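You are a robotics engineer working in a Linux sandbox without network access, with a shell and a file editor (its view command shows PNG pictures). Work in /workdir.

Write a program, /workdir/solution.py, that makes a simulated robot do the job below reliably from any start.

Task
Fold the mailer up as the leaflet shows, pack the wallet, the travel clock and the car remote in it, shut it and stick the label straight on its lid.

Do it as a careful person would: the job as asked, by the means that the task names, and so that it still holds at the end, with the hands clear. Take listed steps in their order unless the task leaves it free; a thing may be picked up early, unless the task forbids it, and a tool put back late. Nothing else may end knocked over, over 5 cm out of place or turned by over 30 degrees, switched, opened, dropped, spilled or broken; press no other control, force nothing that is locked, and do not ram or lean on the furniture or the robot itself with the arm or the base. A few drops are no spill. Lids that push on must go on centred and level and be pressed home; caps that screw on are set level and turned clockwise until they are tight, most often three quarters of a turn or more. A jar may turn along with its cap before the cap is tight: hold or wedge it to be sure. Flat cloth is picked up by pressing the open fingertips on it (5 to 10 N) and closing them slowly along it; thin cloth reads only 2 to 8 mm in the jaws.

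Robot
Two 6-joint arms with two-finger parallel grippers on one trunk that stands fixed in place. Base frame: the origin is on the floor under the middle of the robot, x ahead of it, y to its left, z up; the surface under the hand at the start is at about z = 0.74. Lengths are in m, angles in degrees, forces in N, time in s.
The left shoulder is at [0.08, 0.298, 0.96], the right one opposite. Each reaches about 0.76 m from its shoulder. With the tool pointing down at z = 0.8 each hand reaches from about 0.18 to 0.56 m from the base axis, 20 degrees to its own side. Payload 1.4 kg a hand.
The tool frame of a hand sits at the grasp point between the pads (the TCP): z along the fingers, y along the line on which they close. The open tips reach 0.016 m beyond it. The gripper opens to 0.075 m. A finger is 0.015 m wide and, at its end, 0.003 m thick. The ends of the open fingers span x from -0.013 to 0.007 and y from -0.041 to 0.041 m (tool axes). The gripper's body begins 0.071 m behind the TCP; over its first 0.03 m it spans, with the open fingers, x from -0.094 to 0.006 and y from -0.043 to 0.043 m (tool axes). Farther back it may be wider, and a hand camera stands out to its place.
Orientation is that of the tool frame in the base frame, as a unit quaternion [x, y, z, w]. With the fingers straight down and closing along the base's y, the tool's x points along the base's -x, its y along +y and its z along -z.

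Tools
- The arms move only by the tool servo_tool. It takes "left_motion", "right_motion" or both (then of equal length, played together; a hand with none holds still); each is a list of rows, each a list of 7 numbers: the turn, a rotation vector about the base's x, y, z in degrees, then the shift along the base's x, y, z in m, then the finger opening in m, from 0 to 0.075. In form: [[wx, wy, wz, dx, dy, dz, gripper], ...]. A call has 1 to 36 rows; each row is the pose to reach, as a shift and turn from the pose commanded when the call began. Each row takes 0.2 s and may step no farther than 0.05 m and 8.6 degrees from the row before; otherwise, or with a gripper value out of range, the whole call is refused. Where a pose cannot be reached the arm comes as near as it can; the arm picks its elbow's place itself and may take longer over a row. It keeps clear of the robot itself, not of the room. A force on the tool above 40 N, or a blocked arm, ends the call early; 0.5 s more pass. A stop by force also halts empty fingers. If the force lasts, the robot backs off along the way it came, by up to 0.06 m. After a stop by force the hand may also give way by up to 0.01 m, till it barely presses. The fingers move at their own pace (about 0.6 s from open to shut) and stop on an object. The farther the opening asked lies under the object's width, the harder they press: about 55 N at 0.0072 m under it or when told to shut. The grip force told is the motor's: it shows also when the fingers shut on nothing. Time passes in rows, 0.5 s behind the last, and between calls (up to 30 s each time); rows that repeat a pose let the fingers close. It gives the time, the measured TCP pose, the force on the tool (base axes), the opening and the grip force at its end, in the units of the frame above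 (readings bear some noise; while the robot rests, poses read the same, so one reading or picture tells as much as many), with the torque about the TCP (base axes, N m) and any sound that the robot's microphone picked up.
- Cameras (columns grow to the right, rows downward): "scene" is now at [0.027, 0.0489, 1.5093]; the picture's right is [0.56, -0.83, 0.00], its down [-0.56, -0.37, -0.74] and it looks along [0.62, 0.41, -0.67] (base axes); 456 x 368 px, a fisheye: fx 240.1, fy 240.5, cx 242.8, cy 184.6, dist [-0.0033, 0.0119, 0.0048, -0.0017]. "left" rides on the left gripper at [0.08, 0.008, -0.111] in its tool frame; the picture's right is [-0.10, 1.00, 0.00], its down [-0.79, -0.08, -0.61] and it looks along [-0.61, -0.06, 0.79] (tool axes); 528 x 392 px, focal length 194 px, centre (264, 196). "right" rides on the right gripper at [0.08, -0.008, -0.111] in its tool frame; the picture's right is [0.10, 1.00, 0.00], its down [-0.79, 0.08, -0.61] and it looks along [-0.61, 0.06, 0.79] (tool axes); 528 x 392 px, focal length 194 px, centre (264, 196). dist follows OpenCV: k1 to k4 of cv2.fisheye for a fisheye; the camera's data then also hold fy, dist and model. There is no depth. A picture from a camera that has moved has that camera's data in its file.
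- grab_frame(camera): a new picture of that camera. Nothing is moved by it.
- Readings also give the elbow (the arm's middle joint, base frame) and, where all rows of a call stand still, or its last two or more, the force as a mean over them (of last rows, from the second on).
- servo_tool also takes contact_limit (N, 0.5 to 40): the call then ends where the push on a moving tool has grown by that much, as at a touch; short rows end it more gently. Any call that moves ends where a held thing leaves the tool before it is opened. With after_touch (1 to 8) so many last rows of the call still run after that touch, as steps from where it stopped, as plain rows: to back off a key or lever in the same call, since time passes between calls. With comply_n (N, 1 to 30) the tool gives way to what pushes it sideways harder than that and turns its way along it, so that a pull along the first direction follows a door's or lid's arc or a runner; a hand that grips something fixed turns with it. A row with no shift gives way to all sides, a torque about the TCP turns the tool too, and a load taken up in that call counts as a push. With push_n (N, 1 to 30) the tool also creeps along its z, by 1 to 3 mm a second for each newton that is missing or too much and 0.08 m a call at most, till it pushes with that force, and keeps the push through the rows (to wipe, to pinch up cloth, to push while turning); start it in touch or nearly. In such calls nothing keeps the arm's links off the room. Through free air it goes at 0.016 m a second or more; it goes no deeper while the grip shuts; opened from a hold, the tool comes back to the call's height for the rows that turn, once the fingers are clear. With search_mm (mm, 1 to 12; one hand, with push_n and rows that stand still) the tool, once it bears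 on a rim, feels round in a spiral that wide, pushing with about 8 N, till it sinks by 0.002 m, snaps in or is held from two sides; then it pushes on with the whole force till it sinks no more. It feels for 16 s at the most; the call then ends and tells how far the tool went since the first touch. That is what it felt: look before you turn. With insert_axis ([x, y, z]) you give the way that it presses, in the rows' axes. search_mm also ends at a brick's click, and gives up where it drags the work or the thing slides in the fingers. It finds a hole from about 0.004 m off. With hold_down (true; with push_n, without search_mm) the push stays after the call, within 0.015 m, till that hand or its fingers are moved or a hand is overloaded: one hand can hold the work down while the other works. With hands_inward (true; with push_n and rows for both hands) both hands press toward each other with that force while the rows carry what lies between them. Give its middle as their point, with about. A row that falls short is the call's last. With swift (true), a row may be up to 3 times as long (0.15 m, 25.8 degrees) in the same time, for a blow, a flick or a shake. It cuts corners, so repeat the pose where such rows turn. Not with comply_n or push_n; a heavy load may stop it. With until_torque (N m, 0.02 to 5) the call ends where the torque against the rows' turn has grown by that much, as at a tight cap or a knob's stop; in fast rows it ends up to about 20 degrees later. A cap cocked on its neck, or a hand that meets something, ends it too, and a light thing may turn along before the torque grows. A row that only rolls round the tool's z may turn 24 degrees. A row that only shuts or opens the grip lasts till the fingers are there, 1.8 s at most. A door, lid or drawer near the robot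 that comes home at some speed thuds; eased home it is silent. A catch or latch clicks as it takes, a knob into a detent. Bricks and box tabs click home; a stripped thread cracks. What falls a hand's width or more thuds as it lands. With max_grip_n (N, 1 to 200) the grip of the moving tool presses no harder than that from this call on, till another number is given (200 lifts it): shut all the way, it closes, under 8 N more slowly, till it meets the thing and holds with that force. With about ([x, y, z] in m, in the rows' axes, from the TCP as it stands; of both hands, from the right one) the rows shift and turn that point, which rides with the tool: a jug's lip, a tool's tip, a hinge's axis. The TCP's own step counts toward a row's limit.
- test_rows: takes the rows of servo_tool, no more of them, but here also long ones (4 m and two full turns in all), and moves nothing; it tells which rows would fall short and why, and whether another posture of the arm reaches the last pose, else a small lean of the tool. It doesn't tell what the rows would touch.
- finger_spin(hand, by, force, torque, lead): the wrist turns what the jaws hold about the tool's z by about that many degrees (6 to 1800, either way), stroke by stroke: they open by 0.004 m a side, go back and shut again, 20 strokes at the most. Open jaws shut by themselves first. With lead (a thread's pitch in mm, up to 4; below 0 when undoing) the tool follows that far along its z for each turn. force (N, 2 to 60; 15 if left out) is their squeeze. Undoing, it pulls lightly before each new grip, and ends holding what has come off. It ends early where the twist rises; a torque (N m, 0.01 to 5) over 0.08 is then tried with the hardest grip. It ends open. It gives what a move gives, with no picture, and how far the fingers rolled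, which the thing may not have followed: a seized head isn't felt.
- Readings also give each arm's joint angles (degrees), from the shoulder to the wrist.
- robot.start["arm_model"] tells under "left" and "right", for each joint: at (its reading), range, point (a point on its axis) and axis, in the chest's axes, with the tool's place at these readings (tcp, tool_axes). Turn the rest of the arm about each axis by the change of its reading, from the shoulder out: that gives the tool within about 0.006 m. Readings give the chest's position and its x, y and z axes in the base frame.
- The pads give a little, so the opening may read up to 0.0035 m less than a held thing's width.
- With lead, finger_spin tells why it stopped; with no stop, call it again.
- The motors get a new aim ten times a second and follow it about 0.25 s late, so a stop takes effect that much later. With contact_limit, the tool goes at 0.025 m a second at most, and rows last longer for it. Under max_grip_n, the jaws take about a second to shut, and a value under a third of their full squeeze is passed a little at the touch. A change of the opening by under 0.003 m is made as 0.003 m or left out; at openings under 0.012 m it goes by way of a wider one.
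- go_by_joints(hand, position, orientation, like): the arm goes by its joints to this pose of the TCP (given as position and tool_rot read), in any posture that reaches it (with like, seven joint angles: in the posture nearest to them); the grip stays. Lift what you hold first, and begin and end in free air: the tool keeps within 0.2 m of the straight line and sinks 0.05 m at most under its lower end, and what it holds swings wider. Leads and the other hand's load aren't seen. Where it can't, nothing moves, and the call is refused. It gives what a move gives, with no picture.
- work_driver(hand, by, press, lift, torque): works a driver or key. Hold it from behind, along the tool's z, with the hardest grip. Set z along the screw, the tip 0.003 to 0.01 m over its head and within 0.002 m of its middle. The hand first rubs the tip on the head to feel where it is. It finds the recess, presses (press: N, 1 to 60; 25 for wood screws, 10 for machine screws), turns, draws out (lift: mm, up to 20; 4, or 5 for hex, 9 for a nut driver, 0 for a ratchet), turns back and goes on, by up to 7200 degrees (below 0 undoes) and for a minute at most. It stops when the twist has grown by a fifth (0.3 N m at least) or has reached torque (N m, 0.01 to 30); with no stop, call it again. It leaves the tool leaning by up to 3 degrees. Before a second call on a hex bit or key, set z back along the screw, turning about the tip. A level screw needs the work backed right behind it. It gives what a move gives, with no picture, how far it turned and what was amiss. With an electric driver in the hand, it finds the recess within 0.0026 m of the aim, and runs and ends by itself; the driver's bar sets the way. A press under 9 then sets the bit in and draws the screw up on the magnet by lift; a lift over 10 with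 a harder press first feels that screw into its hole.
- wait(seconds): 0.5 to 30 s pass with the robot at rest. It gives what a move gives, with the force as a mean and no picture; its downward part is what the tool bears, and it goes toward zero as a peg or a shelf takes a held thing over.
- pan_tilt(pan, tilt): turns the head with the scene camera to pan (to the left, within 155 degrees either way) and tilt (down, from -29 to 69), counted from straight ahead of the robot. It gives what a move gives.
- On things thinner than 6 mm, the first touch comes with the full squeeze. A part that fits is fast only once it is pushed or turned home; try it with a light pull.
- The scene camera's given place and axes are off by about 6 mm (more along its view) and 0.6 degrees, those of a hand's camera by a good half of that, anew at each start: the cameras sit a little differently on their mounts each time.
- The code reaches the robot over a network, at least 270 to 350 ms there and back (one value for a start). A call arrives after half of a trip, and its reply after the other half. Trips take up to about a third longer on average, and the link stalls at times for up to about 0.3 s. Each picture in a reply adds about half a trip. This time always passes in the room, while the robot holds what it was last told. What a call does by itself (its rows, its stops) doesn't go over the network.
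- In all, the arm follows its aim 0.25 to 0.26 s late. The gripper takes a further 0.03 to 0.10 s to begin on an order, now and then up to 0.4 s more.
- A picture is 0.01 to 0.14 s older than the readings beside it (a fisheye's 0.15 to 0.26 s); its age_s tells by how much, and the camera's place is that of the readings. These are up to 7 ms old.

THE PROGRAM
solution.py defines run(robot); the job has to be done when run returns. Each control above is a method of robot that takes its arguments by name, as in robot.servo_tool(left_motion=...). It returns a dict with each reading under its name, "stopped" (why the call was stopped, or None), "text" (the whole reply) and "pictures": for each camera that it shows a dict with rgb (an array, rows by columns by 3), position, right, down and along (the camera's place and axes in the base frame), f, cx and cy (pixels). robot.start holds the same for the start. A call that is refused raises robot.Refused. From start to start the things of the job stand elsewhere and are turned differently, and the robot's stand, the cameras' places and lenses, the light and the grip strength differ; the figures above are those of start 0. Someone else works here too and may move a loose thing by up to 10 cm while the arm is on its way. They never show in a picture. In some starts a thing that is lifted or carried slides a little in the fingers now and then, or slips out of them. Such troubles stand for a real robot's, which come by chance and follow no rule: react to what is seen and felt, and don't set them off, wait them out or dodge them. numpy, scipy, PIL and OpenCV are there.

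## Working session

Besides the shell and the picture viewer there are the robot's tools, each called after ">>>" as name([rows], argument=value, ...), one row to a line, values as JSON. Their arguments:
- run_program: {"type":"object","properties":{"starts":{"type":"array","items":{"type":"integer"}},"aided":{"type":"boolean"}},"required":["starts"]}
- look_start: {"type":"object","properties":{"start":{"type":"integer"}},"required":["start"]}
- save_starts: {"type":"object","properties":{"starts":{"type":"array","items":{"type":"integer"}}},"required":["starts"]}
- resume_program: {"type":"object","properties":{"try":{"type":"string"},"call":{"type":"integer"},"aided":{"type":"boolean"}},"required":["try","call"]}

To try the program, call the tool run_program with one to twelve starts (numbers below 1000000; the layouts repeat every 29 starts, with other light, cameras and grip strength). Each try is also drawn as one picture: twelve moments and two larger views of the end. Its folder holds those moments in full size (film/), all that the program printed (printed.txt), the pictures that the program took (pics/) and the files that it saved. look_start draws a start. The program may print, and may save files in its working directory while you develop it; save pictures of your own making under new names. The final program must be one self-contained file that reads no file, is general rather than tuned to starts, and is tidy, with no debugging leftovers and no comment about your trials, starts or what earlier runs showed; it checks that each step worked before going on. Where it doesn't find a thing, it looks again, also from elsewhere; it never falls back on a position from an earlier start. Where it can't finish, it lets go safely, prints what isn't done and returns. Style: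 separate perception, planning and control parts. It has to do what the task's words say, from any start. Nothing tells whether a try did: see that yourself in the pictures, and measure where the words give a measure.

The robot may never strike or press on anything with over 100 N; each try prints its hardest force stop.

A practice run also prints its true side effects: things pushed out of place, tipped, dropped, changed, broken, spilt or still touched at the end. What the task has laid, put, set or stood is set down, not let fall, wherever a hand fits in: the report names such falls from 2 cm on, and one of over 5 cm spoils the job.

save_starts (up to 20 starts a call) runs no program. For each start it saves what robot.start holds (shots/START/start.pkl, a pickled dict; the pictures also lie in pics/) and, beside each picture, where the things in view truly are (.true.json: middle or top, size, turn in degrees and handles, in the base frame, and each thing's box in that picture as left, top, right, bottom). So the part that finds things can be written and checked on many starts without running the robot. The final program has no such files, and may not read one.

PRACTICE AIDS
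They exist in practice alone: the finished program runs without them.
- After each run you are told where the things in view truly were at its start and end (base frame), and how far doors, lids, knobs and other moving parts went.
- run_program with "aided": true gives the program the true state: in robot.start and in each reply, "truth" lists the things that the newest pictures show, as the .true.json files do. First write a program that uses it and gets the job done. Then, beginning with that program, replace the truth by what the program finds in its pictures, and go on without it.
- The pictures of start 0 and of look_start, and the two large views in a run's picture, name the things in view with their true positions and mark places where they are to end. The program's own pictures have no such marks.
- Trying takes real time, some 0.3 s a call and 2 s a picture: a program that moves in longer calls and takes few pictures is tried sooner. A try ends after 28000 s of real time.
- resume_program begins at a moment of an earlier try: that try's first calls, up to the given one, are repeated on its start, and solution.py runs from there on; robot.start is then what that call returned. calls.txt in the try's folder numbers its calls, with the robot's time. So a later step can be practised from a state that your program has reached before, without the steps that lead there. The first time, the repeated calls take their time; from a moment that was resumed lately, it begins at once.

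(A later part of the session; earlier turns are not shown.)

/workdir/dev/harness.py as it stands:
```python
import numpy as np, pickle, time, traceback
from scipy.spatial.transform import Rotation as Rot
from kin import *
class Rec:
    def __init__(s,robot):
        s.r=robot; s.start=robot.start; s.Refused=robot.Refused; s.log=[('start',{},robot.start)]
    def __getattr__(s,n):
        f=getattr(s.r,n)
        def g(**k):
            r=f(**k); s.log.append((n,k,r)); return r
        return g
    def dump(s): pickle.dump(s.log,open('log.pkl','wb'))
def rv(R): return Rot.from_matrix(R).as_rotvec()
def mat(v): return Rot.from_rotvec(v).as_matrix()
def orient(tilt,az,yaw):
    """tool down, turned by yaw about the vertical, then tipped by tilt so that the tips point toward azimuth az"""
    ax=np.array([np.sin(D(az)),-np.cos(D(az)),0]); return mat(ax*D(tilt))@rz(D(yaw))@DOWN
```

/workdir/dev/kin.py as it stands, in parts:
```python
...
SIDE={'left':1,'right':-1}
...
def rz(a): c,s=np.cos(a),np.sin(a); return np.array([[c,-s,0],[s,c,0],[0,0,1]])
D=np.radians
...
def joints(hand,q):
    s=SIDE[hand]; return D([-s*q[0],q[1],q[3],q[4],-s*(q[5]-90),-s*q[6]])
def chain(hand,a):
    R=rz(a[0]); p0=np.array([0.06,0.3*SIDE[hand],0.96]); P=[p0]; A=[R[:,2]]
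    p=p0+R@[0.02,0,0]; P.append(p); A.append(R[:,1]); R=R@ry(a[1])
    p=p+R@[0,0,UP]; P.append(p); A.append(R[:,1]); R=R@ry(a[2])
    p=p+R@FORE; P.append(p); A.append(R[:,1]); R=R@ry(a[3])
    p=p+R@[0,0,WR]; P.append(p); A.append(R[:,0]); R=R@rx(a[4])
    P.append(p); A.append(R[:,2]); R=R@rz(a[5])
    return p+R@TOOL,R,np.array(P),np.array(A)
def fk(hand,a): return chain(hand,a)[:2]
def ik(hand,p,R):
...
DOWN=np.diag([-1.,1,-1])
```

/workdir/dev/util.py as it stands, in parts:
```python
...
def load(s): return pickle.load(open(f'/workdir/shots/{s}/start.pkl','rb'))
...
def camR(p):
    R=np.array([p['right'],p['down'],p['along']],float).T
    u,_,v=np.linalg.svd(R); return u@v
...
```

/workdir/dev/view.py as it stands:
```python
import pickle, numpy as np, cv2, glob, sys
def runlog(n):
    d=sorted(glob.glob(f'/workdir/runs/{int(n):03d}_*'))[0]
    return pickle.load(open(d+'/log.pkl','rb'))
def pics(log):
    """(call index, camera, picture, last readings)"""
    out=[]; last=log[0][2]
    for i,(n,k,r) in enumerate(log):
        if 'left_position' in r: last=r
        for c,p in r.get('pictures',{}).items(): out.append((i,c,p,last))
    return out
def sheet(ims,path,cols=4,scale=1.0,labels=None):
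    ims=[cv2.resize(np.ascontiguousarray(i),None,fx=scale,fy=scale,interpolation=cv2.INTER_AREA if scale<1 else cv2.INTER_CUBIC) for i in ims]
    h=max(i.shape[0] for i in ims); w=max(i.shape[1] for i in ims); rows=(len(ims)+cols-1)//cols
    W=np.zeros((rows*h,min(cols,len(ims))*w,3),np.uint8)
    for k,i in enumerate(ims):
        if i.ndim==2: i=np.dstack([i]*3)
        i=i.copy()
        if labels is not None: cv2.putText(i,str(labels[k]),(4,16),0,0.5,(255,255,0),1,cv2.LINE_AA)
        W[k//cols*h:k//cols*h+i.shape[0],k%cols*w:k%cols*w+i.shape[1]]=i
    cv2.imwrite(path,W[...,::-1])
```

View /workdir/v/a.png

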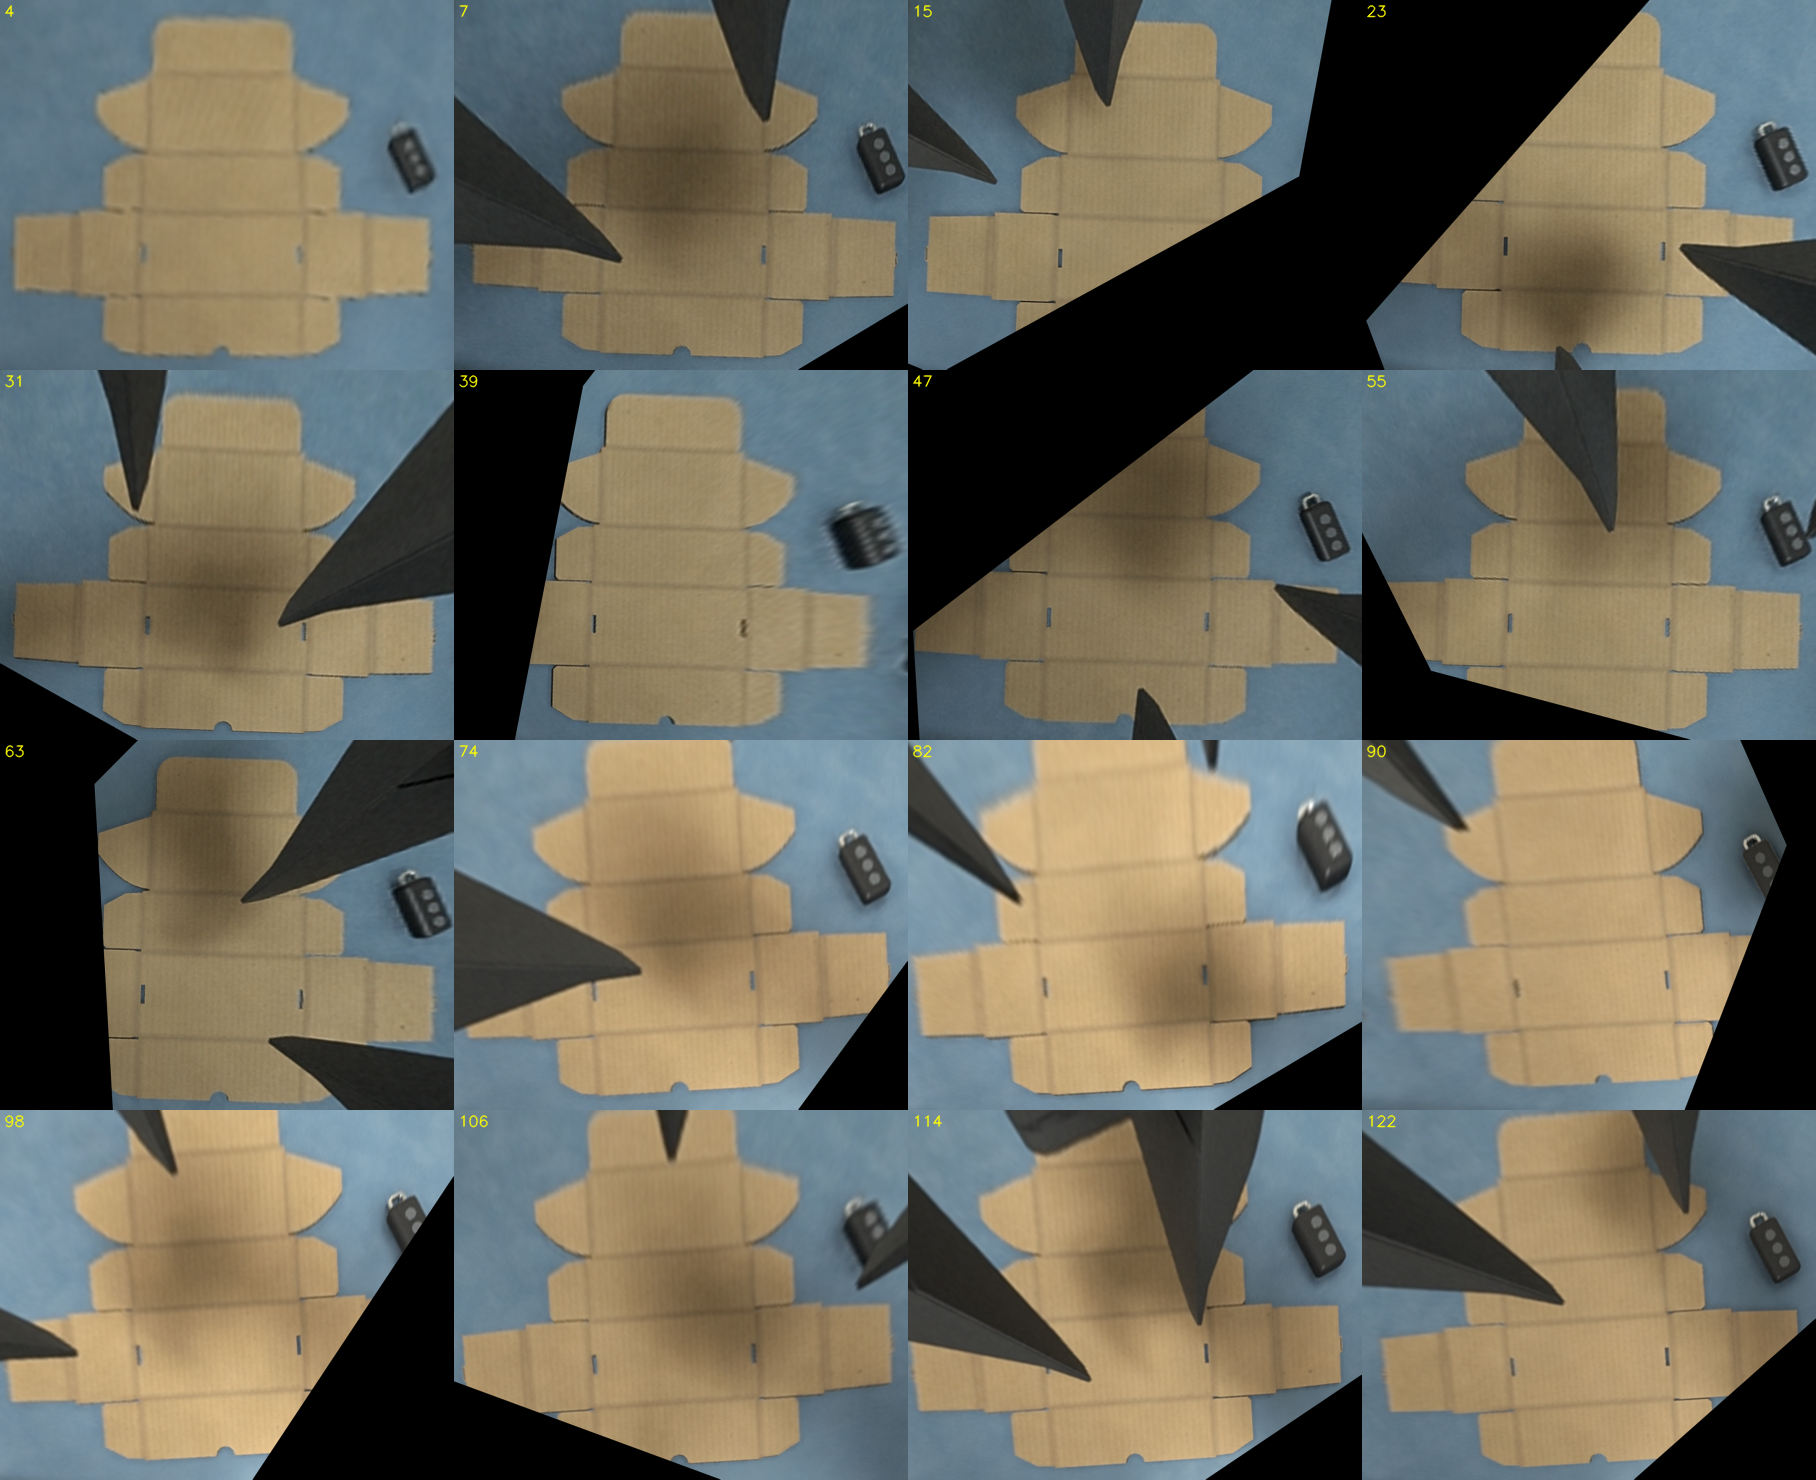

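```bash
cd /workdir; cat > dev/flatfit.py <<'EOF'
import numpy as np, cv2
from scipy.ndimage import map_coordinates
from scipy.optimize import least_squares
from kin import *
from util import *
def mat(v): return Rot.from_rotvec(v).as_matrix()
def rv(R): return Rot.from_matrix(R).as_rotvec()
HALF=[(10,-120),(115,-119),(141,-104),(141,-53),None,(145,-49),(176,-49),None,(177,-45.5),(246,-45.5),(246,-12),None,(246,12),(246,45.5),(177,45.5),None,(176,49),(145,49),None,(141,53),(141,104),(115,119),None,(105,124),(125,135),(149,165),(149,188),(90,208),None,(83,218),(83,262),None,(66,280),(0,280)]
def samples(half=HALF,step=4):
    P=[];N=[]
    for a,b in zip(half,half[1:]):
        if a is None or b is None: continue
        a=np.array(a,float);b=np.array(b,float);L=np.linalg.norm(b-a);n=max(1,int(L/step)); t=(b-a)/L
        for i in range(n):
            p=a+(b-a)*(i+.5)/n
            for s in (1,-1): P.append([s*p[0],p[1],3]); N.append([s*t[1],-t[0],0])
    return np.array(P)/1000,np.array(N)
def proj(R,o,K,P):
    X=(P-o)@R; z=np.maximum(X[:,2],1e-3); x=X[:,:2]/z[:,None]; r2=(x**2).sum(1,keepdims=True)
    return K[0]*x*(1+K[3]*r2)+K[1:3]
def edges(rgb,R,o,K,P,N,rad):
    f=rgb.astype(np.float32); g=cv2.GaussianBlur(f[...,0]-0.6*f[...,2],(0,0),0.7); ch=cv2.GaussianBlur(np.log((f[...,0]+5)/(f[...,2]+5)),(0,0),1.0)
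    T=np.cross(N,[0,0,1]); u=proj(R,o,K,P); t=proj(R,o,K,P+T*1e-4)-u; n=np.stack([t[:,1],-t[:,0]],1); n/=np.linalg.norm(n,axis=1,keepdims=True)+1e-12
    n*=np.sign(((proj(R,o,K,P+N*1e-4)-u)*n).sum(1))[:,None]
    s=np.arange(-rad-4,rad+4.01,0.5); Q=u[:,None]+n[:,None]*s[None,:,None]
    G=map_coordinates(g,[Q[...,1],Q[...,0]],order=1,cval=np.nan); C=map_coordinates(ch,[Q[...,1],Q[...,0]],order=1,cval=np.nan)
    d=G[:,6:-10]-G[:,10:-6]; ok=(C[:,:-16]>0.25)&(C[:,16:]<-0.12)
    d=np.nan_to_num(d); sc=np.where(ok,d,0); k=np.clip(sc.argmax(1),1,d.shape[1]-2); i=np.arange(len(P))
    a,b,c=d[i,k-1],d[i,k],d[i,k+1]; off=s[8:-8][k]+0.5*np.clip(0.5*(a-c)/np.minimum(a-2*b+c,-1e-6),-1,1)
    good=(sc[i,k]>8)&(((P-o)@R)[:,2]>0.02)
    return good,u+n*off[:,None],n
def fitpose(rgb,R,o,K,P,N,rads=(25,15,8,4,3,2)):
    for rad in rads:
        good,q,n=edges(rgb,R,o,K,P,N,rad)
        def res(x): return np.r_[((proj(mat(x[:3])@R,o+x[3:],K,P[good])-q[good])*n[good]).sum(1),x*3]
        x=least_squares(res,np.zeros(6),loss='cauchy',f_scale=rad/5).x; r=res(x)[:-6]
        R=mat(x[:3])@R; o=o+x[3:]
    return R,o,good,q,n,r
EOF
cat > dev/t1.py <<'EOF'
import sys; sys.path.insert(0,'dev')
from view import *; from flatfit import *
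PP=pics(runlog(4))[4:]
P,N=samples(); M=rz(D(-80.7)); c=np.array([0.388,0.004,0.74]); K=np.array([194.4,263.5,195.5,0])
out=[];ims=[]
for i,h,p,rd in PP:
    R=M.T@camR(p); o=M.T@(p['position']-c)
    R,o,good,q,n,r=fitpose(p['rgb'],R,o,K,P,N)
    print(i,h,good.sum(),r.std().round(2),end=' | ')
    out.append((R,o))
    xs=np.arange(0,0.27,0.00025); ys=np.arange(0.30,-0.14,-0.00025); X,Y=np.meshgrid(xs,ys)
    if good.sum()>120 and r.std()<0.9:
      for s in (1,-1):
        W=np.stack([s*X,Y,0*X+0.003],-1).reshape(-1,3)
        uv=proj(R,o,K,W).astype(np.float32).reshape(*X.shape,2); im=cv2.remap(p['rgb'],uv[...,0],uv[...,1],cv2.INTER_CUBIC)
        z=((W-o)@R)[:,2].reshape(X.shape); w=(o[2]/np.maximum(z,0.01)**3)**2*(z>0.02)
        f=im.astype(np.float32); ok=(np.abs(np.log((f[...,0]+5)/(f[...,2]+5)))>0.2)|(f.max(-1)>100)
        ok=cv2.morphologyEx(ok.astype(np.uint8),cv2.MORPH_CLOSE,np.ones((21,21))); ok=cv2.erode(ok,np.ones((25,25)))
        w=w*ok
        if not ims: ims=[0,0]
        ims[0]=ims[0]+f*w[...,None]; ims[1]=ims[1]+w
pickle.dump(out,open('dev/p4.pkl','wb'))
im=(ims[0]/ims[1][...,None]).astype(np.uint8); cv2.imwrite('v/comp.png',im[...,::-1])
for x in range(0,270,10): cv2.line(im,(x*4,0),(x*4,2000),(255,255,255) if x%50==0 else (150,150,150),1); cv2.putText(im,str(x),(x*4+2,12),0,0.4,(255,255,0))
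for y in range(-140,300,10): cv2.line(im,(0,(300-y)*4),(2000,(300-y)*4),(255,255,255) if y%50==0 else (150,150,150),1); cv2.putText(im,str(y),(1040,(300-y)*4-2),0,0.4,(255,255,0))
for p in P: cv2.circle(im,(int(p[0]*4000),int((0.3-p[1])*4000)),2,(255,0,0),-1)
cv2.imwrite('v/a.png',im[...,::-1])
EOF
python3 dev/t1.py
```

```text
7 left 315 0.64 | 9 left 183 0.71 | 11 left 314 0.68 | 13 left 218 0.79 | 15 left 209 0.85 | 17 left 259 0.62 | 19 left 318 0.69 | 21 left 260 0.58 | 23 left 204 0.72 | 25 left 289 0.61 | 27 left 272 0.56 | 29 left 269 0.64 | 31 left 318 0.7 | 33 left 202 0.89 | 35 left 213 0.58 | 37 left 254 0.69 | 39 left 299 0.56 | 41 left 236 0.88 | 43 left 235 0.7 | 45 left 266 0.76 | 47 left 215 0.73 | 49 left 193 0.69 | 51 left 272 0.65 | 53 left 310 0.67 | 55 left 253 0.67 | 57 left 186 0.78 | 59 left 219 0.62 | 61 left 320 0.57 | 63 left 236 0.65 | 65 left 239 0.69 | 70 right 334 0.59 | 72 right 256 0.74 | 74 right 308 0.62 | 76 right 287 0.53 | 78 right 240 0.56 | 80 right 283 0.62 | 82 right 344 0.64 | 84 right 347 0.65 | 86 right 206 0.6 | 88 right 288 0.6 | 90 right 299 0.58 | 92 right 240 0.64 | 94 right 289 0.51 | 96 right 253 0.63 | 98 right 256 0.59 | 100 right 326 0.69 | 102 right 202 0.52 | 104 right 326 0.69 | 106 right 288 0.6 | 108 right 259 0.68 | 110 right 222 0.61 | 112 right 319 0.78 | 114 right 257 0.86 | 116 right 273 0.56 | 118 right 239 0.82 | 120 right 343 0.53 | 122 right 269 0.68 | 124 right 215 0.68 | 126 right 224 0.81 | 128 right 312 0.65 | 
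```

View /workdir/v/a.png

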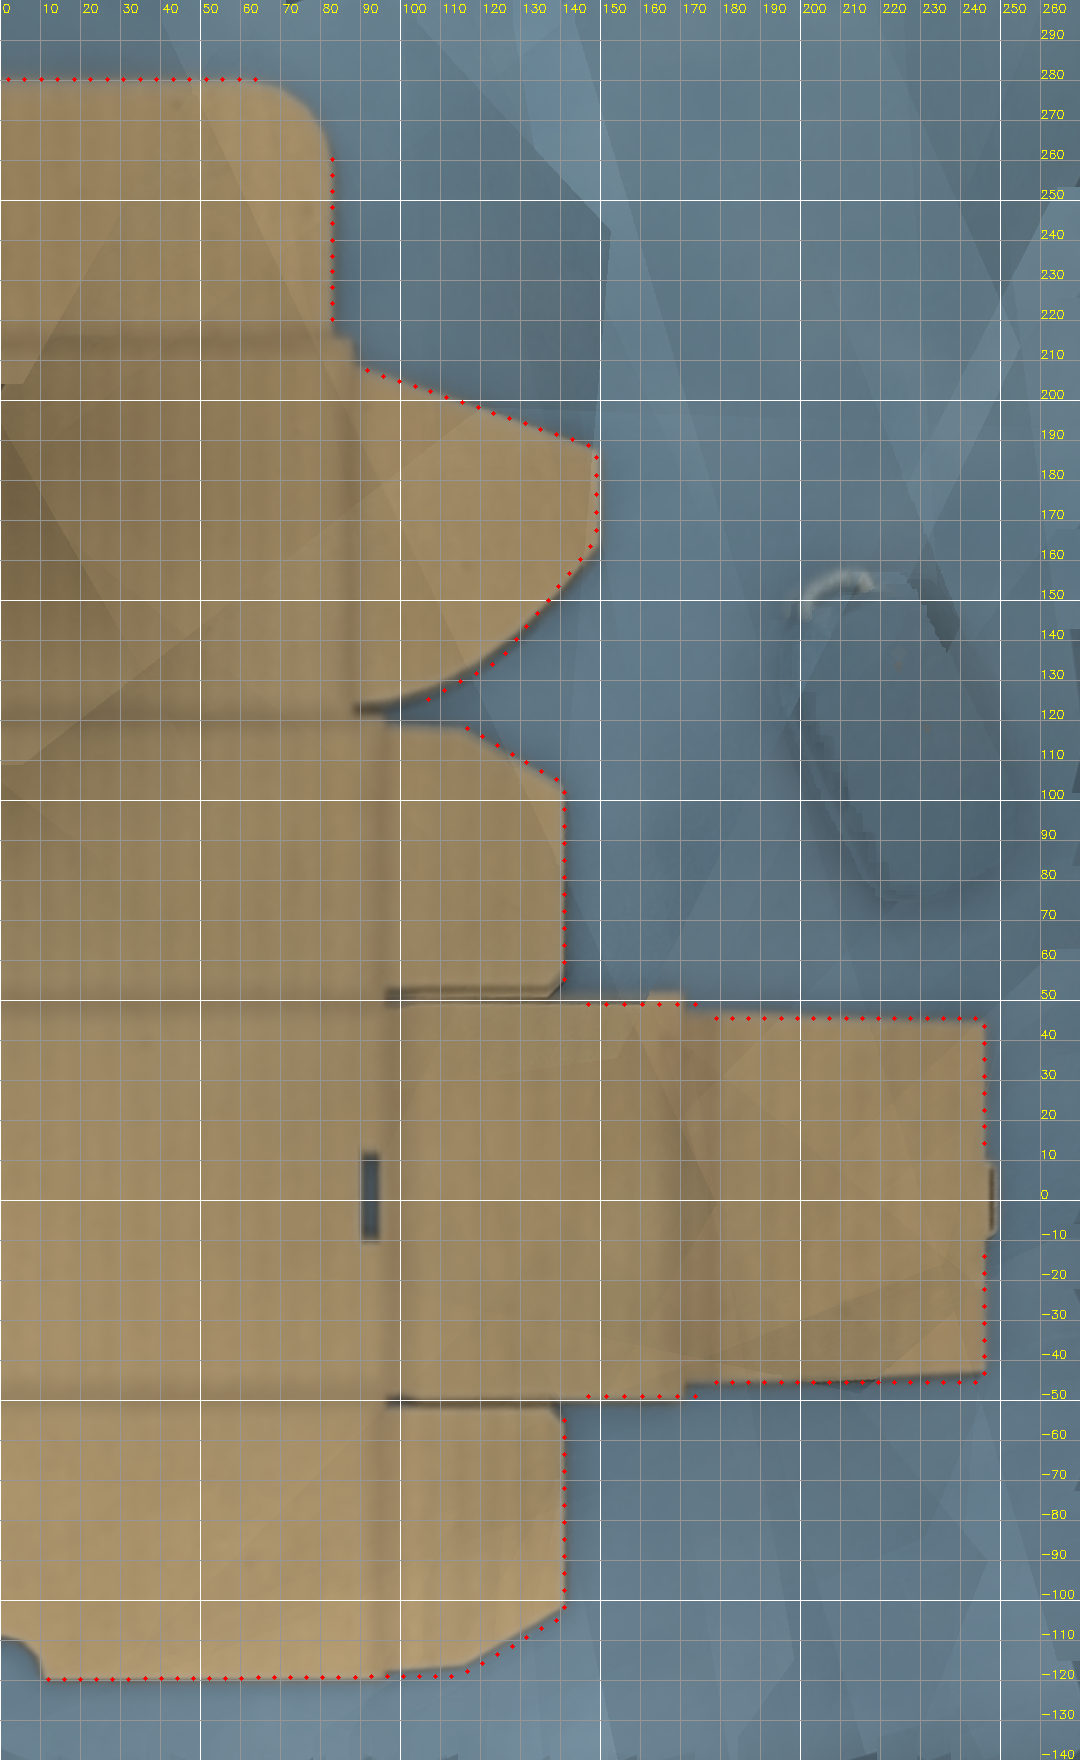

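```bash
cd /workdir; python3 - <<'EOF'
import re
s=open('dev/flatfit.py').read()
s=re.sub(r'HALF=\[.*\]\n','HALF=[(12,-120.7),(95,-120.7),None,(97,-119),(116,-117.5),(141,-102.5),(141,-57),None,(145,-51),(170,-51),None,(173,-47),(246,-44),(246,-12),None,(246,12),(246,44),(173,47),None,(170,51),(145,51),None,(141,57),(141,102.5),(116,117.5),None,(110,128),(120,134.5),(130,143),(140,153),(150,163.5),(150,186.5),(90,207.5),None,(83,218),(83,258),None,(62,279),(0,279)]\n',s)
open('dev/flatfit.py','w').write(s)
EOF
cat > dev/t2.py <<'EOF'
import sys; sys.path.insert(0,'dev')
from view import *; from flatfit import *
from scipy.sparse import lil_matrix
PP=pics(runlog(4))[4:]; poses=pickle.load(open('dev/p4.pkl','rb'))
idx=[i for i,v in enumerate(HALF) if v is not None]; V0=np.array([HALF[i] for i in idx],float)
# sample = linear combination of vertices
rowsW=[];sg=[]
for ia in range(len(HALF)-1):
    a,b=HALF[ia],HALF[ia+1]
    if a is None or b is None: continue
    L=np.linalg.norm(np.subtract(b,a));n=max(1,int(L/4))
    for i in range(n):
        for s in (1,-1):
            w=np.zeros(len(idx)); w[idx.index(ia)]=1-(i+.5)/n; w[idx.index(ia+1)]=(i+.5)/n; rowsW.append(w); sg.append(s)
Wm=np.array(rowsW); sg=np.array(sg); P,N=samples()
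def pts(V): Q=Wm@V; return np.c_[Q[:,0]*sg,Q[:,1],np.full(len(Q),3)]/1000
Ks={h:np.array([194.4,263.5,195.5,0]) for h in SIDE}; V=V0.copy()
for it in range(3):
    P=pts(V); E=[]
    for k,(i,h,p,rd) in enumerate(PP):
        R,o,good,q,n,r=fitpose(p['rgb'],*poses[k],Ks[h],P,N,(3,2)); poses[k]=(R,o); E.append((good,q,n))
    nv=V.size; nn=nv+8+6*len(PP)
    def res(x):
        Pn=pts(V+x[:nv].reshape(-1,2)); out=[]
        for k,(i,h,p,rd) in enumerate(PP):
            K=Ks[h]+x[nv+(0 if h=='left' else 4):][:4]*[1,1,1,0.01]; y=x[nv+8+6*k:][:6]/1000; g,q,n=E[k]
            out.append(((proj(mat(y[:3])@poses[k][0],poses[k][1]+y[3:],K,Pn[g])-q[g])*n[g]).sum(1))
        out.append((V+x[:nv].reshape(-1,2)-V0).ravel()*2); return np.concatenate(out)
    m=len(res(np.zeros(nn))); S=lil_matrix((m,nn)); S[:,:nv+8]=1; j=0
    for k in range(len(PP)): c=E[k][0].sum(); S[j:j+c,nv+8+6*k:nv+14+6*k]=1; j+=c
    x=least_squares(res,np.zeros(nn),jac_sparsity=S,loss='soft_l1',f_scale=0.4,x_scale='jac',max_nfev=12).x
    print(np.median(np.abs(res(x)))*1.48)
    V=V+x[:nv].reshape(-1,2); Ks['left']=Ks['left']+x[nv:nv+4]*[1,1,1,0.01]; Ks['right']=Ks['right']+x[nv+4:nv+8]*[1,1,1,0.01]
    for k in range(len(PP)): y=x[nv+8+6*k:][:6]/1000; poses[k]=(mat(y[:3])@poses[k][0],poses[k][1]+y[3:])
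    print(Ks)
print(np.c_[V0,V].round(1).tolist())
pickle.dump((poses,Ks,V),open('dev/p4b.pkl','wb'))
EOF
time python3 dev/t2.py
```

```text
0.09320061940683678
{'left': array([1.94540188e+02, 2.63447472e+02, 1.95557007e+02, 9.81269862e-05]), 'right': array([1.94631292e+02, 2.63499948e+02, 1.95492795e+02, 1.59598016e-04])}
0.07545397108982055
{'left': array([1.94565134e+02, 2.63428569e+02, 1.95570281e+02, 1.42861759e-04]), 'right': array([1.94649175e+02, 2.63512573e+02, 1.95513260e+02, 1.97850795e-04])}
0.07549359100358494
{'left': array([1.94563525e+02, 2.63428978e+02, 1.95569700e+02, 1.45997124e-04]), 'right': array([1.94650210e+02, 2.63508677e+02, 1.95513124e+02, 1.91944504e-04])}
[[12.0, -120.7, 12.0, -120.7], [95.0, -120.7, 95.0, -120.7], [97.0, -119.0, 97.0, -118.7], [116.0, -117.5, 115.5, -117.3], [141.0, -102.5, 140.6, -102.6], [141.0, -57.0, 140.6, -57.0], [145.0, -51.0, 145.0, -51.0], [170.0, -51.0, 170.0, -50.9], [173.0, -47.0, 173.0, -46.9], [246.0, -44.0, 246.3, -43.7], [246.0, -12.0, 246.2, -12.0], [246.0, 12.0, 246.2, 12.0], [246.0, 44.0, 246.1, 43.6], [173.0, 47.0, 173.0, 46.5], [170.0, 51.0, 170.0, 50.7], [145.0, 51.0, 145.0, 50.8], [141.0, 57.0, 140.5, 57.0], [141.0, 102.5, 140.5, 102.4], [116.0, 117.5, 115.9, 116.9], [110.0, 128.0, 109.9, 128.2], [120.0, 134.5, 120.1, 134.2], [130.0, 143.0, 130.3, 142.2], [140.0, 153.0, 140.6, 152.3], [150.0, 163.5, 149.6, 163.5], [150.0, 186.5, 149.5, 186.9], [90.0, 207.5, 90.1, 208.2], [83.0, 218.0, 83.0, 218.0], [83.0, 258.0, 82.9, 258.0], [62.0, 279.0, 62.0, 280.5], [0.0, 279.0, -0.0, 280.5]]
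real	0m14.470s
user	0m18.386s
sys	0m0.498s
```

```bash
cd /workdir; cat > dev/t3.py <<'EOF'
import sys; sys.path.insert(0,'dev')
from view import *; from flatfit import *
np.set_printoptions(suppress=True,linewidth=200,precision=2)
PP=pics(runlog(4))[4:]; poses,Ks,V=pickle.load(open('dev/p4b.pkl','rb'))
M=rz(D(-80.7)); c=np.array([0.388,0.004,0.74])
CAM={h:(mat(D(v)),np.array([0.08,0.008*SIDE[h],-0.111])) for h,v in (('left',[-28.47,-31.35,91.76]),('right',[-30.6,-27.71,81.09]))}
def grav(h,a):
    p,R,P,A=chain(h,a)
    ms=[(1.47,(P[1]+P[2])/2,1),(0.98,(P[2]+P[3])/2,2),(0.47,(P[3]+P[4])/2,3),(0.4,P[4],4),(0.7,P[4]+R@[0.005,0,0.08],5)]
    return np.array([sum(np.cross(cm-P[j],[0,0,-9.81*m])@A[j] for m,cm,l in ms if l>=j) for j in range(6)])
for h in SIDE:
    L=[(joints(h,rd[h+'_joint angles']),M@poses[k][0],M@poses[k][1]+c,rd,i) for k,(i,hh,p,rd) in enumerate(PP) if hh==h]
    Ls=[]
    log=runlog(4)
    for a,R,o,rd,i in L:
        prev=[r for n,k,r in log[:i-1] if 'left_position' in r][-1]
        Ls.append((ik(h,np.array(rd[h+'_position']),Rot.from_quat(rd[h+'_tool_rot']).as_matrix())[0]*0+a,R,o,grav(h,a),np.sign(a-joints(h,prev[h+'_joint angles']))))
    def res(x,mode):
        out=[]
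        for a,R,o,g,dr in Ls:
            b=a+D(x[:6])
            if 'g' in mode: b=b+D(x[18:24])*g
            if 'b' in mode: b=b+D(x[24:30])*np.tanh(g/0.05)
            if 'd' in mode: b=b+D(x[30:36])*dr
            if 's' in mode: b=b+D(x[36:42])*(a-D([0,30,90,60,0,0]))
            p,T=fk(h,b); Rc=T@mat(D(x[6:9]))@CAM[h][0]; oc=p+T@(CAM[h][1]+x[9:12]/1000)
            B=mat(D(x[12:15])); b0=np.array([0.06,0.3*SIDE[h],0.96]); Rc=B@Rc; oc=B@(oc-b0)+b0+x[15:18]/1000
            out+=list((oc-o)*1000)+list(np.degrees(rv(Rc@R.T))*4)
        pr=np.r_[[2]*6,[.4]*3,[3]*3,[.5]*3,[3]*3,[3]*6,[1]*6,[1]*6,[1]*6]
        return np.r_[out,x/pr*0.3]
    for mode in ['','g','gb','gd','gs','gbds']:
        x=least_squares(res,np.zeros(42),args=(mode,)).x; r=res(x,mode)[:-42].reshape(-1,6)
        print(h,mode,'rms',np.sqrt((r**2).mean(0))/[1,1,1,4,4,4]); print('   off',x[:6],'cam',x[6:12],'base',x[12:18]); print('   g',x[18:24],'b',x[24:30],'d',x[30:36],'s',x[36:42])
    print(np.array([l[3] for l in Ls]).mean(0),np.array([l[3] for l in Ls]).std(0))
EOF
time python3 dev/t3.py
```

```text
left  rms [0.52 0.57 0.33 0.11 0.12 0.1 ]
   off [ 0.35  0.4  -0.05 -0.79  0.34 -1.37] cam [-0.23  0.09 -0.1  -7.29  0.67  3.51] base [ 0.42 -0.44  0.02 -4.92 -0.18  0.48]
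   g [0. 0. 0. 0. 0. 0.] b [0. 0. 0. 0. 0. 0.] d [0. 0. 0. 0. 0. 0.] s [0. 0. 0. 0. 0. 0.]
left g rms [0.42 0.56 0.27 0.06 0.07 0.09]
   off [ 0.36  0.22 -0.49 -0.62  0.37 -1.36] cam [-0.22  0.08 -0.1  -7.23  0.67  4.41] base [ 0.13 -0.85  0.02 -4.49 -0.55 -0.45]
   g [-0.    0.05  0.07  0.49  1.13  2.3 ] b [0. 0. 0. 0. 0. 0.] d [0. 0. 0. 0. 0. 0.] s [0. 0. 0. 0. 0. 0.]
left gb rms [0.42 0.56 0.27 0.06 0.07 0.09]
   off [ 0.36  0.19 -0.34 -0.63  0.37 -1.36] cam [-0.22  0.08 -0.1  -7.22  0.67  4.44] base [ 0.12 -0.86  0.02 -4.49 -0.57 -0.38]
   g [-0.    0.05  0.06  0.47  1.01  0.05] b [-0.    0.05 -0.09  0.01  0.03  0.14] d [0. 0. 0. 0. 0. 0.] s [0. 0. 0. 0. 0. 0.]
left gd rms [0.39 0.43 0.26 0.06 0.06 0.08]
   off [ 0.34  0.35 -0.84 -0.56  0.37 -1.36] cam [-0.23  0.07 -0.1  -7.28  0.73  3.86] base [ 0.09 -0.91  0.02 -4.67 -0.41 -0.96]
   g [-0.    0.05  0.12  0.41  1.19 -0.01] b [ 0. -0.  0.  0.  0. -0.] d [-0.07 -0.01  0.03  0.01 -0.03 -0.03] s [0. 0. 0. 0. 0. 0.]
left gs rms [0.39 0.5  0.26 0.06 0.07 0.09]
   off [ 0.44 -0.4  -0.48 -0.54  0.37 -1.37] cam [-0.22  0.1  -0.1  -7.12  0.7   5.25] base [ 0.18 -0.8   0.03 -4.69 -0.32  0.14]
   g [-0.    0.11  0.05  0.59  1.29  2.63] b [-0.  0.  0. -0.  0.  0.] d [ 0. -0.  0.  0. -0.  0.] s [ 0.14 -0.26  0.24  0.2   0.16 -0.01]
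left gbds rms [0.36 0.4  0.25 0.05 0.06 0.08]
   off [ 0.46 -0.12 -0.37 -0.57  0.38 -1.36] cam [-0.22  0.07 -0.1  -7.2   0.75  4.56] base [ 0.14 -0.85  0.03 -4.61 -0.44 -0.35]
   g [-0.    0.1   0.05  0.5   0.7   0.07] b [-0.   -0.03 -0.09  0.02  0.03  0.06] d [-0.07 -0.01  0.02  0.01 -0.03 -0.03] s [ 0.18 -0.2   0.13  0.14 -0.07 -0.  ]
[ 0.    9.01  5.22  0.29 -0.01  0.  ] [0.   2.21 0.19 0.32 0.13 0.01]
right  rms [0.44 0.62 0.34 0.09 0.06 0.13]
   off [-0.13  0.2   0.5   1.02 -1.23  3.56] cam [-0.14  0.18  0.06 -2.69  2.3   3.87] base [-0.35 -0.25 -0.01  7.29 -6.05  1.75]
   g [0. 0. 0. 0. 0. 0.] b [0. 0. 0. 0. 0. 0.] d [0. 0. 0. 0. 0. 0.] s [0. 0. 0. 0. 0. 0.]
right g rms [0.36 0.55 0.24 0.05 0.04 0.12]
   off [-0.11  0.31  0.45  1.08 -1.26  3.59] cam [-0.12  0.19  0.06 -2.62  2.41  4.78] base [ 0.07 -0.81 -0.01  8.01 -5.79  1.22]
   g [0.   0.04 0.02 0.45 1.14 3.05] b [0. 0. 0. 0. 0. 0.] d [0. 0. 0. 0. 0. 0.] s [0. 0. 0. 0. 0. 0.]
right gb rms [0.36 0.55 0.24 0.04 0.04 0.12]
   off [-0.11  0.25  0.34  1.13 -1.25  3.59] cam [-0.12  0.19  0.06 -2.61  2.41  4.8 ] base [ 0.08 -0.81 -0.01  8.03 -5.78  1.19]
   g [0.   0.04 0.02 0.48 1.02 0.03] b [-0.    0.06  0.09 -0.05  0.03  0.19] d [0. 0. 0. 0. 0. 0.] s [0. 0. 0. 0. 0. 0.]
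right gd rms [0.3  0.5  0.22 0.05 0.04 0.07]
   off [-0.11  0.37  0.37  1.06 -1.25  3.59] cam [-0.13  0.19  0.05 -2.69  2.48  4.17] base [ 0.08 -0.81 -0.01  7.96 -5.86  0.79]
   g [ 0.    0.04  0.02  0.43  1.12 -0.48] b [-0. -0. -0.  0. -0. -0.] d [-0.08 -0.    0.01  0.01 -0.02 -0.04] s [0. 0. 0. 0. 0. 0.]
right gs rms [0.35 0.53 0.2  0.05 0.04 0.12]
   off [-0.14  0.59  0.39  0.99 -1.24  3.59] cam [-0.13  0.24  0.06 -2.45  2.45  5.1 ] base [ 0.05 -0.77 -0.01  7.83 -6.02  2.01]
   g [0.   0.01 0.02 0.53 2.57 1.77] b [ 0. -0.  0.  0.  0. -0.] d [ 0.  0.  0.  0. -0.  0.] s [ 0.05  0.26  0.15  0.22  0.77 -0.05]
right gbds rms [0.27 0.44 0.2  0.04 0.04 0.08]
   off [-0.23  0.18  0.5   1.01 -1.2   3.62] cam [-0.13  0.23  0.05 -2.52  2.54  5.05] base [ 0.04 -0.71 -0.01  8.05 -6.09  1.91]
   g [ 0.    0.04 -0.02  0.59  1.91  0.07] b [-0.    0.05  0.13 -0.02  0.06  0.14] d [-0.09 -0.01 -0.01 -0.01 -0.03 -0.03] s [ 0.25  0.07  0.18  0.26  0.66 -0.01]
[ 0.    8.28  5.28  0.34  0.01 -0.  ] [0.   2.52 0.23 0.24 0.16 0.01]
real	0m13.863s
user	0m21.555s
sys	0m0.147s
```

```bash
cd /workdir; cat > dev/lib0.py <<'EOF'
"""experiment library"""
import numpy as np, cv2, pickle, time
from scipy.optimize import least_squares
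from scipy.spatial.transform import Rotation as Rot
from kin import *
from harness import Rec, orient, mat, rv
import flatfit as ff
from util import camR, project, ray, onplane
np.set_printoptions(suppress=True,linewidth=200,precision=3)
CAM={h:(mat(D(v)),np.array([0.08,0.008*SIDE[h],-0.111])) for h,v in (('left',[-28.47,-31.35,91.76]),('right',[-30.6,-27.71,81.09]))}
K=np.array([194.55,263.5,195.5,0]); SAG=D([0,0.05,0.05,0.48,1.1,1.1]); TZ=0.74
def grav(h,a):
    p,R,P,A=chain(h,a)
    C=np.array([(P[1]+P[2])/2,(P[2]+P[3])/2,(P[3]+P[4])/2,P[4],P[4]+R@[0.005,0,0.08]]); m=np.array([1.47,0.98,0.47,0.4,0.7])*9.81
    out=np.zeros(6)
    for j in range(1,6):
        d=m[j-1:]@(C[j-1:]-P[j]); out[j]=-d[1]*A[j,0]+d[0]*A[j,1]
    return out
class Arm:
    def __init__(s,h): s.h=h; s.x=np.zeros(18); s.b0=np.array([0.06,0.3*SIDE[h],0.96]); s.cmd=None; s.g=0.075; s.goal=None
    def pose(s,a,x=None,tau=None):
        x=s.x if x is None else x
        p,T=fk(s.h,a+D(x[:6])+SAG*(grav(s.h,a) if tau is None else tau)); B=mat(D(x[12:15]))
        return B@(p-s.b0)+s.b0+x[15:18]/1000,B@T
    def cam(s,a,x=None,tau=None):
        x=s.x if x is None else x
        p,T=s.pose(a,x,tau); return T@mat(D(x[6:9]))@CAM[s.h][0],p+T@(CAM[s.h][1]+x[9:12]/1000)
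    def solve(s,p,R):
        B=mat(D(s.x[12:15])); a,m=ik(s.h,B.T@(np.asarray(p)-s.b0-s.x[15:18]/1000)+s.b0,B.T@R)
        a=a-D(s.x[:6]); return a-SAG*grav(s.h,a),m
PRIOR=np.r_[0.7,1,1,1.5,1.5,3,[.25]*3,[3.5]*3,[.5]*3,[5]*3]
class Bot:
    def __init__(s,robot):
        s.r=Rec(robot); s.last=robot.start; s.arm={h:Arm(h) for h in SIDE}; s.box=np.zeros(3)
    def save(s,name):
        pickle.dump((s.arm,s.box,len(s.r.log)-1+getattr(s,'n0',0),{k:v for k,v in s.__dict__.items() if k.startswith('k_')}),open(name+'.pkl','wb')); print('CHECKPOINT',name,len(s.r.log)-1+getattr(s,'n0',0))
    def load(s,path): s.arm,s.box,s.n0,ex=pickle.load(open(path,'rb')); s.__dict__.update(ex)
    def q(s,h):
        a=ik(h,np.array(s.last[h+'_position']),Rot.from_quat(s.last[h+'_tool_rot']).as_matrix())[0]
        return 0.5*(a+joints(h,s.last[h+'_joint angles']))
    def anchor(s,h,p,R):
        s.last=s.r.go_by_joints(hand=h,position=list(map(float,p)),orientation=Rot.from_matrix(R).as_quat().tolist()); s.arm[h].cmd=ik(h,np.array(p),R)[0]; s.arm[h].goal=(np.array(p,float),R)
    def play(s,paths,hold=1,**kw):
        """paths: hand -> list of (joint angles, grip)"""
        n=max(len(v) for v in paths.values())+hold
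        paths={h:list(v)+[v[-1]]*(n-len(v)) for h,v in paths.items()}
        for i in range(0,n,36):
            args={}
            for h,v in paths.items():
                p0,R0=fk(h,s.arm[h].cmd); rows=[]
                for a,g in v[i:i+36]:
                    p,R=fk(h,a); rows.append([*map(float,np.degrees(rv(R@R0.T))),*map(float,p-p0),float(g)])
                args[h+'_motion']=rows; s.arm[h].cmd,s.arm[h].g=v[i:i+36][-1]
            s.last=s.r.servo_tool(**args,**kw)
            if s.last['stopped']: print('STOPPED',s.last['stopped'])
            for k in s.last:
                if 'sound' in k or 'hear' in k: print('SOUND',k,s.last[k])
        return s.last
    def jpath(s,h,p,R,g=None,v=0.04):
        A=s.arm[h]; a0=A.cmd; a1,m=A.solve(p,R); g=A.g if g is None else g
        if m<0: print('UNREACHABLE',h,p,np.degrees(a1))
        for n in range(1,100):
            Q=[a0+(a1-a0)*i/n for i in range(n+1)]; P=[fk(h,a) for a in Q]
            if all(np.linalg.norm(P[i][0]-P[i+1][0])<v and np.linalg.norm(rv(P[i][1]@P[i+1][1].T))<D(8) for i in range(n)): break
        A.goal=(np.array(p,float),R); return [(a,g) for a in Q[1:]]
    def lpath(s,h,way,v=0.01,w=6,g=None):
        A=s.arm[h]; out=[]; g=A.g if g is None else g
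        for wp in way:
            p,R=wp[:2]; g=wp[2] if len(wp)>2 else g
            p0,R0=A.goal; p=np.array(p,float); d=rv(R@R0.T); n=max(1,int(np.ceil(max(np.linalg.norm(p-p0)/v,np.linalg.norm(d)/D(w)))))
            for i in range(1,n+1):
                a,m=A.solve(p0+(p-p0)*i/n,mat(d*i/n)@R0); out.append((a,g))
                if m<0: print('UNREACHABLE',h,p,np.degrees(a))
            A.goal=(p,R)
        return out
    def go(s,h,p,R,g=None): return s.play({h:s.jpath(h,p,R,g)},2)
    def line(s,h,way,v=0.01,g=None,hold=2,**kw): return s.play({h:s.lpath(h,way,v,g=g)},hold,**kw)
    def pic(s,c):
        p=s.r.grab_frame(camera=c)['pictures'][c]
        if c in SIDE: p['q']=s.q(c); p['pose']=s.arm[c].cam(p['q'])
        p['tools']={h:s.arm[h].pose(s.q(h))+(s.last[h+'_width'],) for h in SIDE}; p['box']=s.box.copy()
        return p
    def calibrate(s,box):
        s.box=np.array(box,float); P,N=ff.samples(); obs=[]; rng=np.random.default_rng(0)
        M=rz(box[2]); c=np.array([box[0],box[1],TZ]); mid=c+M@[0,0.05,0]
        for h in SIDE:
            sd=SIDE[h]; s.go(h,[0.33,0.15*sd,0.97],DOWN)
            for tilt,az,yaw,z in [(0,0,0,.95),(35,-90,-30,.9),(35,0,0,.97),(20,-45,-120,.92),(30,60,-90,.9),(10,180,-45,.88),(40,-120,-70,.95),(25,-45,45,.95)]:
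                R=orient(tilt,az*sd,yaw*sd); v=R@[-0.2,0,0.98]; p=mid+v*(z-TZ)/v[2]-R@[0.05,0,0]; p[2]=z
                if s.arm[h].solve(p,R)[1]<0.05: print('skip',h,tilt,az,yaw); continue
                s.go(h,p,R); pc=s.pic(h); Rc,o=pc['pose']
                Rc,o,good,q,n,r=ff.fitpose(pc['rgb'],M.T@Rc,M.T@(o-c),K,P,N)
                if good.sum()>120 and r.std()<0.5: obs.append((h,pc['q'],Rc,o,grav(h,pc['q'])))
                else: print('bad fit',good.sum(),r.std())
            s.go(h,[0.33,0.15*sd,0.97],DOWN); s.go(h,[0.25,0.45*sd,1.0],orient(0,0,30*sd))
        def res(x):
            M=rz(box[2]+x[38]/1000); c=np.array([box[0]+x[36]/1000,box[1]+x[37]/1000,TZ]); out=[]
            for h,a,Rc,o,tau in obs:
                R2,o2=s.arm[h].cam(a,x[:18] if h=='left' else x[18:36],tau)
                out+=list((o2-M@o-c)*1000/0.45)+list(np.degrees(rv(R2@(M@Rc).T))/0.07)
            return np.r_[out,x[:18]/PRIOR,x[18:36]/PRIOR,x[36:]/np.array(s.boxprior)]
        x=least_squares(res,np.zeros(39)).x; print('cal',len(obs),res(x)[:-39].std(),x[36:]); print(x[:18]); print(x[18:36])
        s.arm['left'].x=x[:18]; s.arm['right'].x=x[18:36]; s.box=s.box+x[36:]/1000
        for h in SIDE: s.arm[h].goal=s.arm[h].pose(s.arm[h].cmd)
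    boxprior=[0.5,0.5,3]
    def W(s,p): return rz(s.box[2])@(np.array(p,float)/1000)+[s.box[0],s.box[1],TZ]
    def B(s,p): return rz(s.box[2]).T@(p-np.array([s.box[0],s.box[1],TZ]))*1000
    def tip(s,h,pb,tilt,az,yaw,pt=(0,0,0.016)):
        """tool pose with tool point pt at the box-frame point pb (mm); az, yaw in the frame in which the box stands at -90"""
        R=rz(s.box[2]+np.pi/2)@orient(tilt,az,yaw); return s.W(pb)-R@np.array(pt),R
    def where(s,h,pt=(0,0,0.016)):
        p,R=s.arm[h].pose(s.q(h)); return s.B(p+R@np.array(pt)).round(1)
    def rep(s,h,tag=''):
        A=s.arm[h]; print(tag,h[0],'cmd',s.B(A.goal[0]+A.goal[1]@[0,0,0.016]).round(1),'is',s.where(h),'dq',np.degrees(s.q(h)-A.cmd).round(2),'F',(rz(s.box[2]).T@s.last.get(h+'_mean force',s.last[h+'_contact_force'])).round(1),'w',s.last[h+'_width'])
    def truth(s):
        print('  truth',{t['name'].replace('mailer ',''):t['now'] for t in s.last.get('truth',[]) if 'now' in t},[(t['centre'],t['yaw'],t['tilt']) for t in s.last.get('truth',[]) if t['name']=='mailer'])
EOF
python3 - <<'EOF'
import re
s=open('/workdir/dev/flatfit.py').read()
s=re.sub(r'HALF=\[.*\]\n','HALF=[(12,-120.7),(95,-120.7),None,(97,-118.7),(115.6,-117.2),(140.6,-102.5),(140.6,-57),None,(145,-50.9),(170,-50.9),None,(173,-46.7),(246.2,-43.6),(246.2,-12),None,(246.2,12),(246.2,43.6),(173,46.7),None,(170,50.9),(145,50.9),None,(140.6,57),(140.6,102.5),(115.6,117.2),None,(110,128.2),(120,134.2),(130.3,142.2),(140.6,152.3),(149.6,163.5),(149.6,186.9),(90,208.2),None,(83,218),(83,258),None,(62,280.5),(0,280.5)]\n',s)
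open('/workdir/dev/flatfit.py','w').write(s)
EOF
cat > solution.py <<'EOF'
import sys; sys.path.insert(0,'/workdir/dev')
from lib0 import *
def run(robot):
    b=Bot(robot)
    try:
        for h in SIDE: b.anchor(h,[0.25,0.45*SIDE[h],1.0],orient(0,0,30*SIDE[h]))
        b.last=b.r.pan_tilt(pan=0,tilt=62)
        b.calibrate([0.388,0.004,D(-80.7)]); b.save('cal')
        # look at the right gripper with the left camera
        b.go('left',[0.36,0.12,0.93],orient(60,-90,-90))
        for g in (0.075,0.0):
            for yaw in (0,45,90,135) if g else (0,90,135):
                R=orient(0,0,yaw); b.go('right',np.array([0.36,-0.08,0.84])+R@[0.044,0,0],R,g); b.pic('left')
        b.pic('right')
    finally: b.r.dump()
EOF
```

```text
(no output)
```

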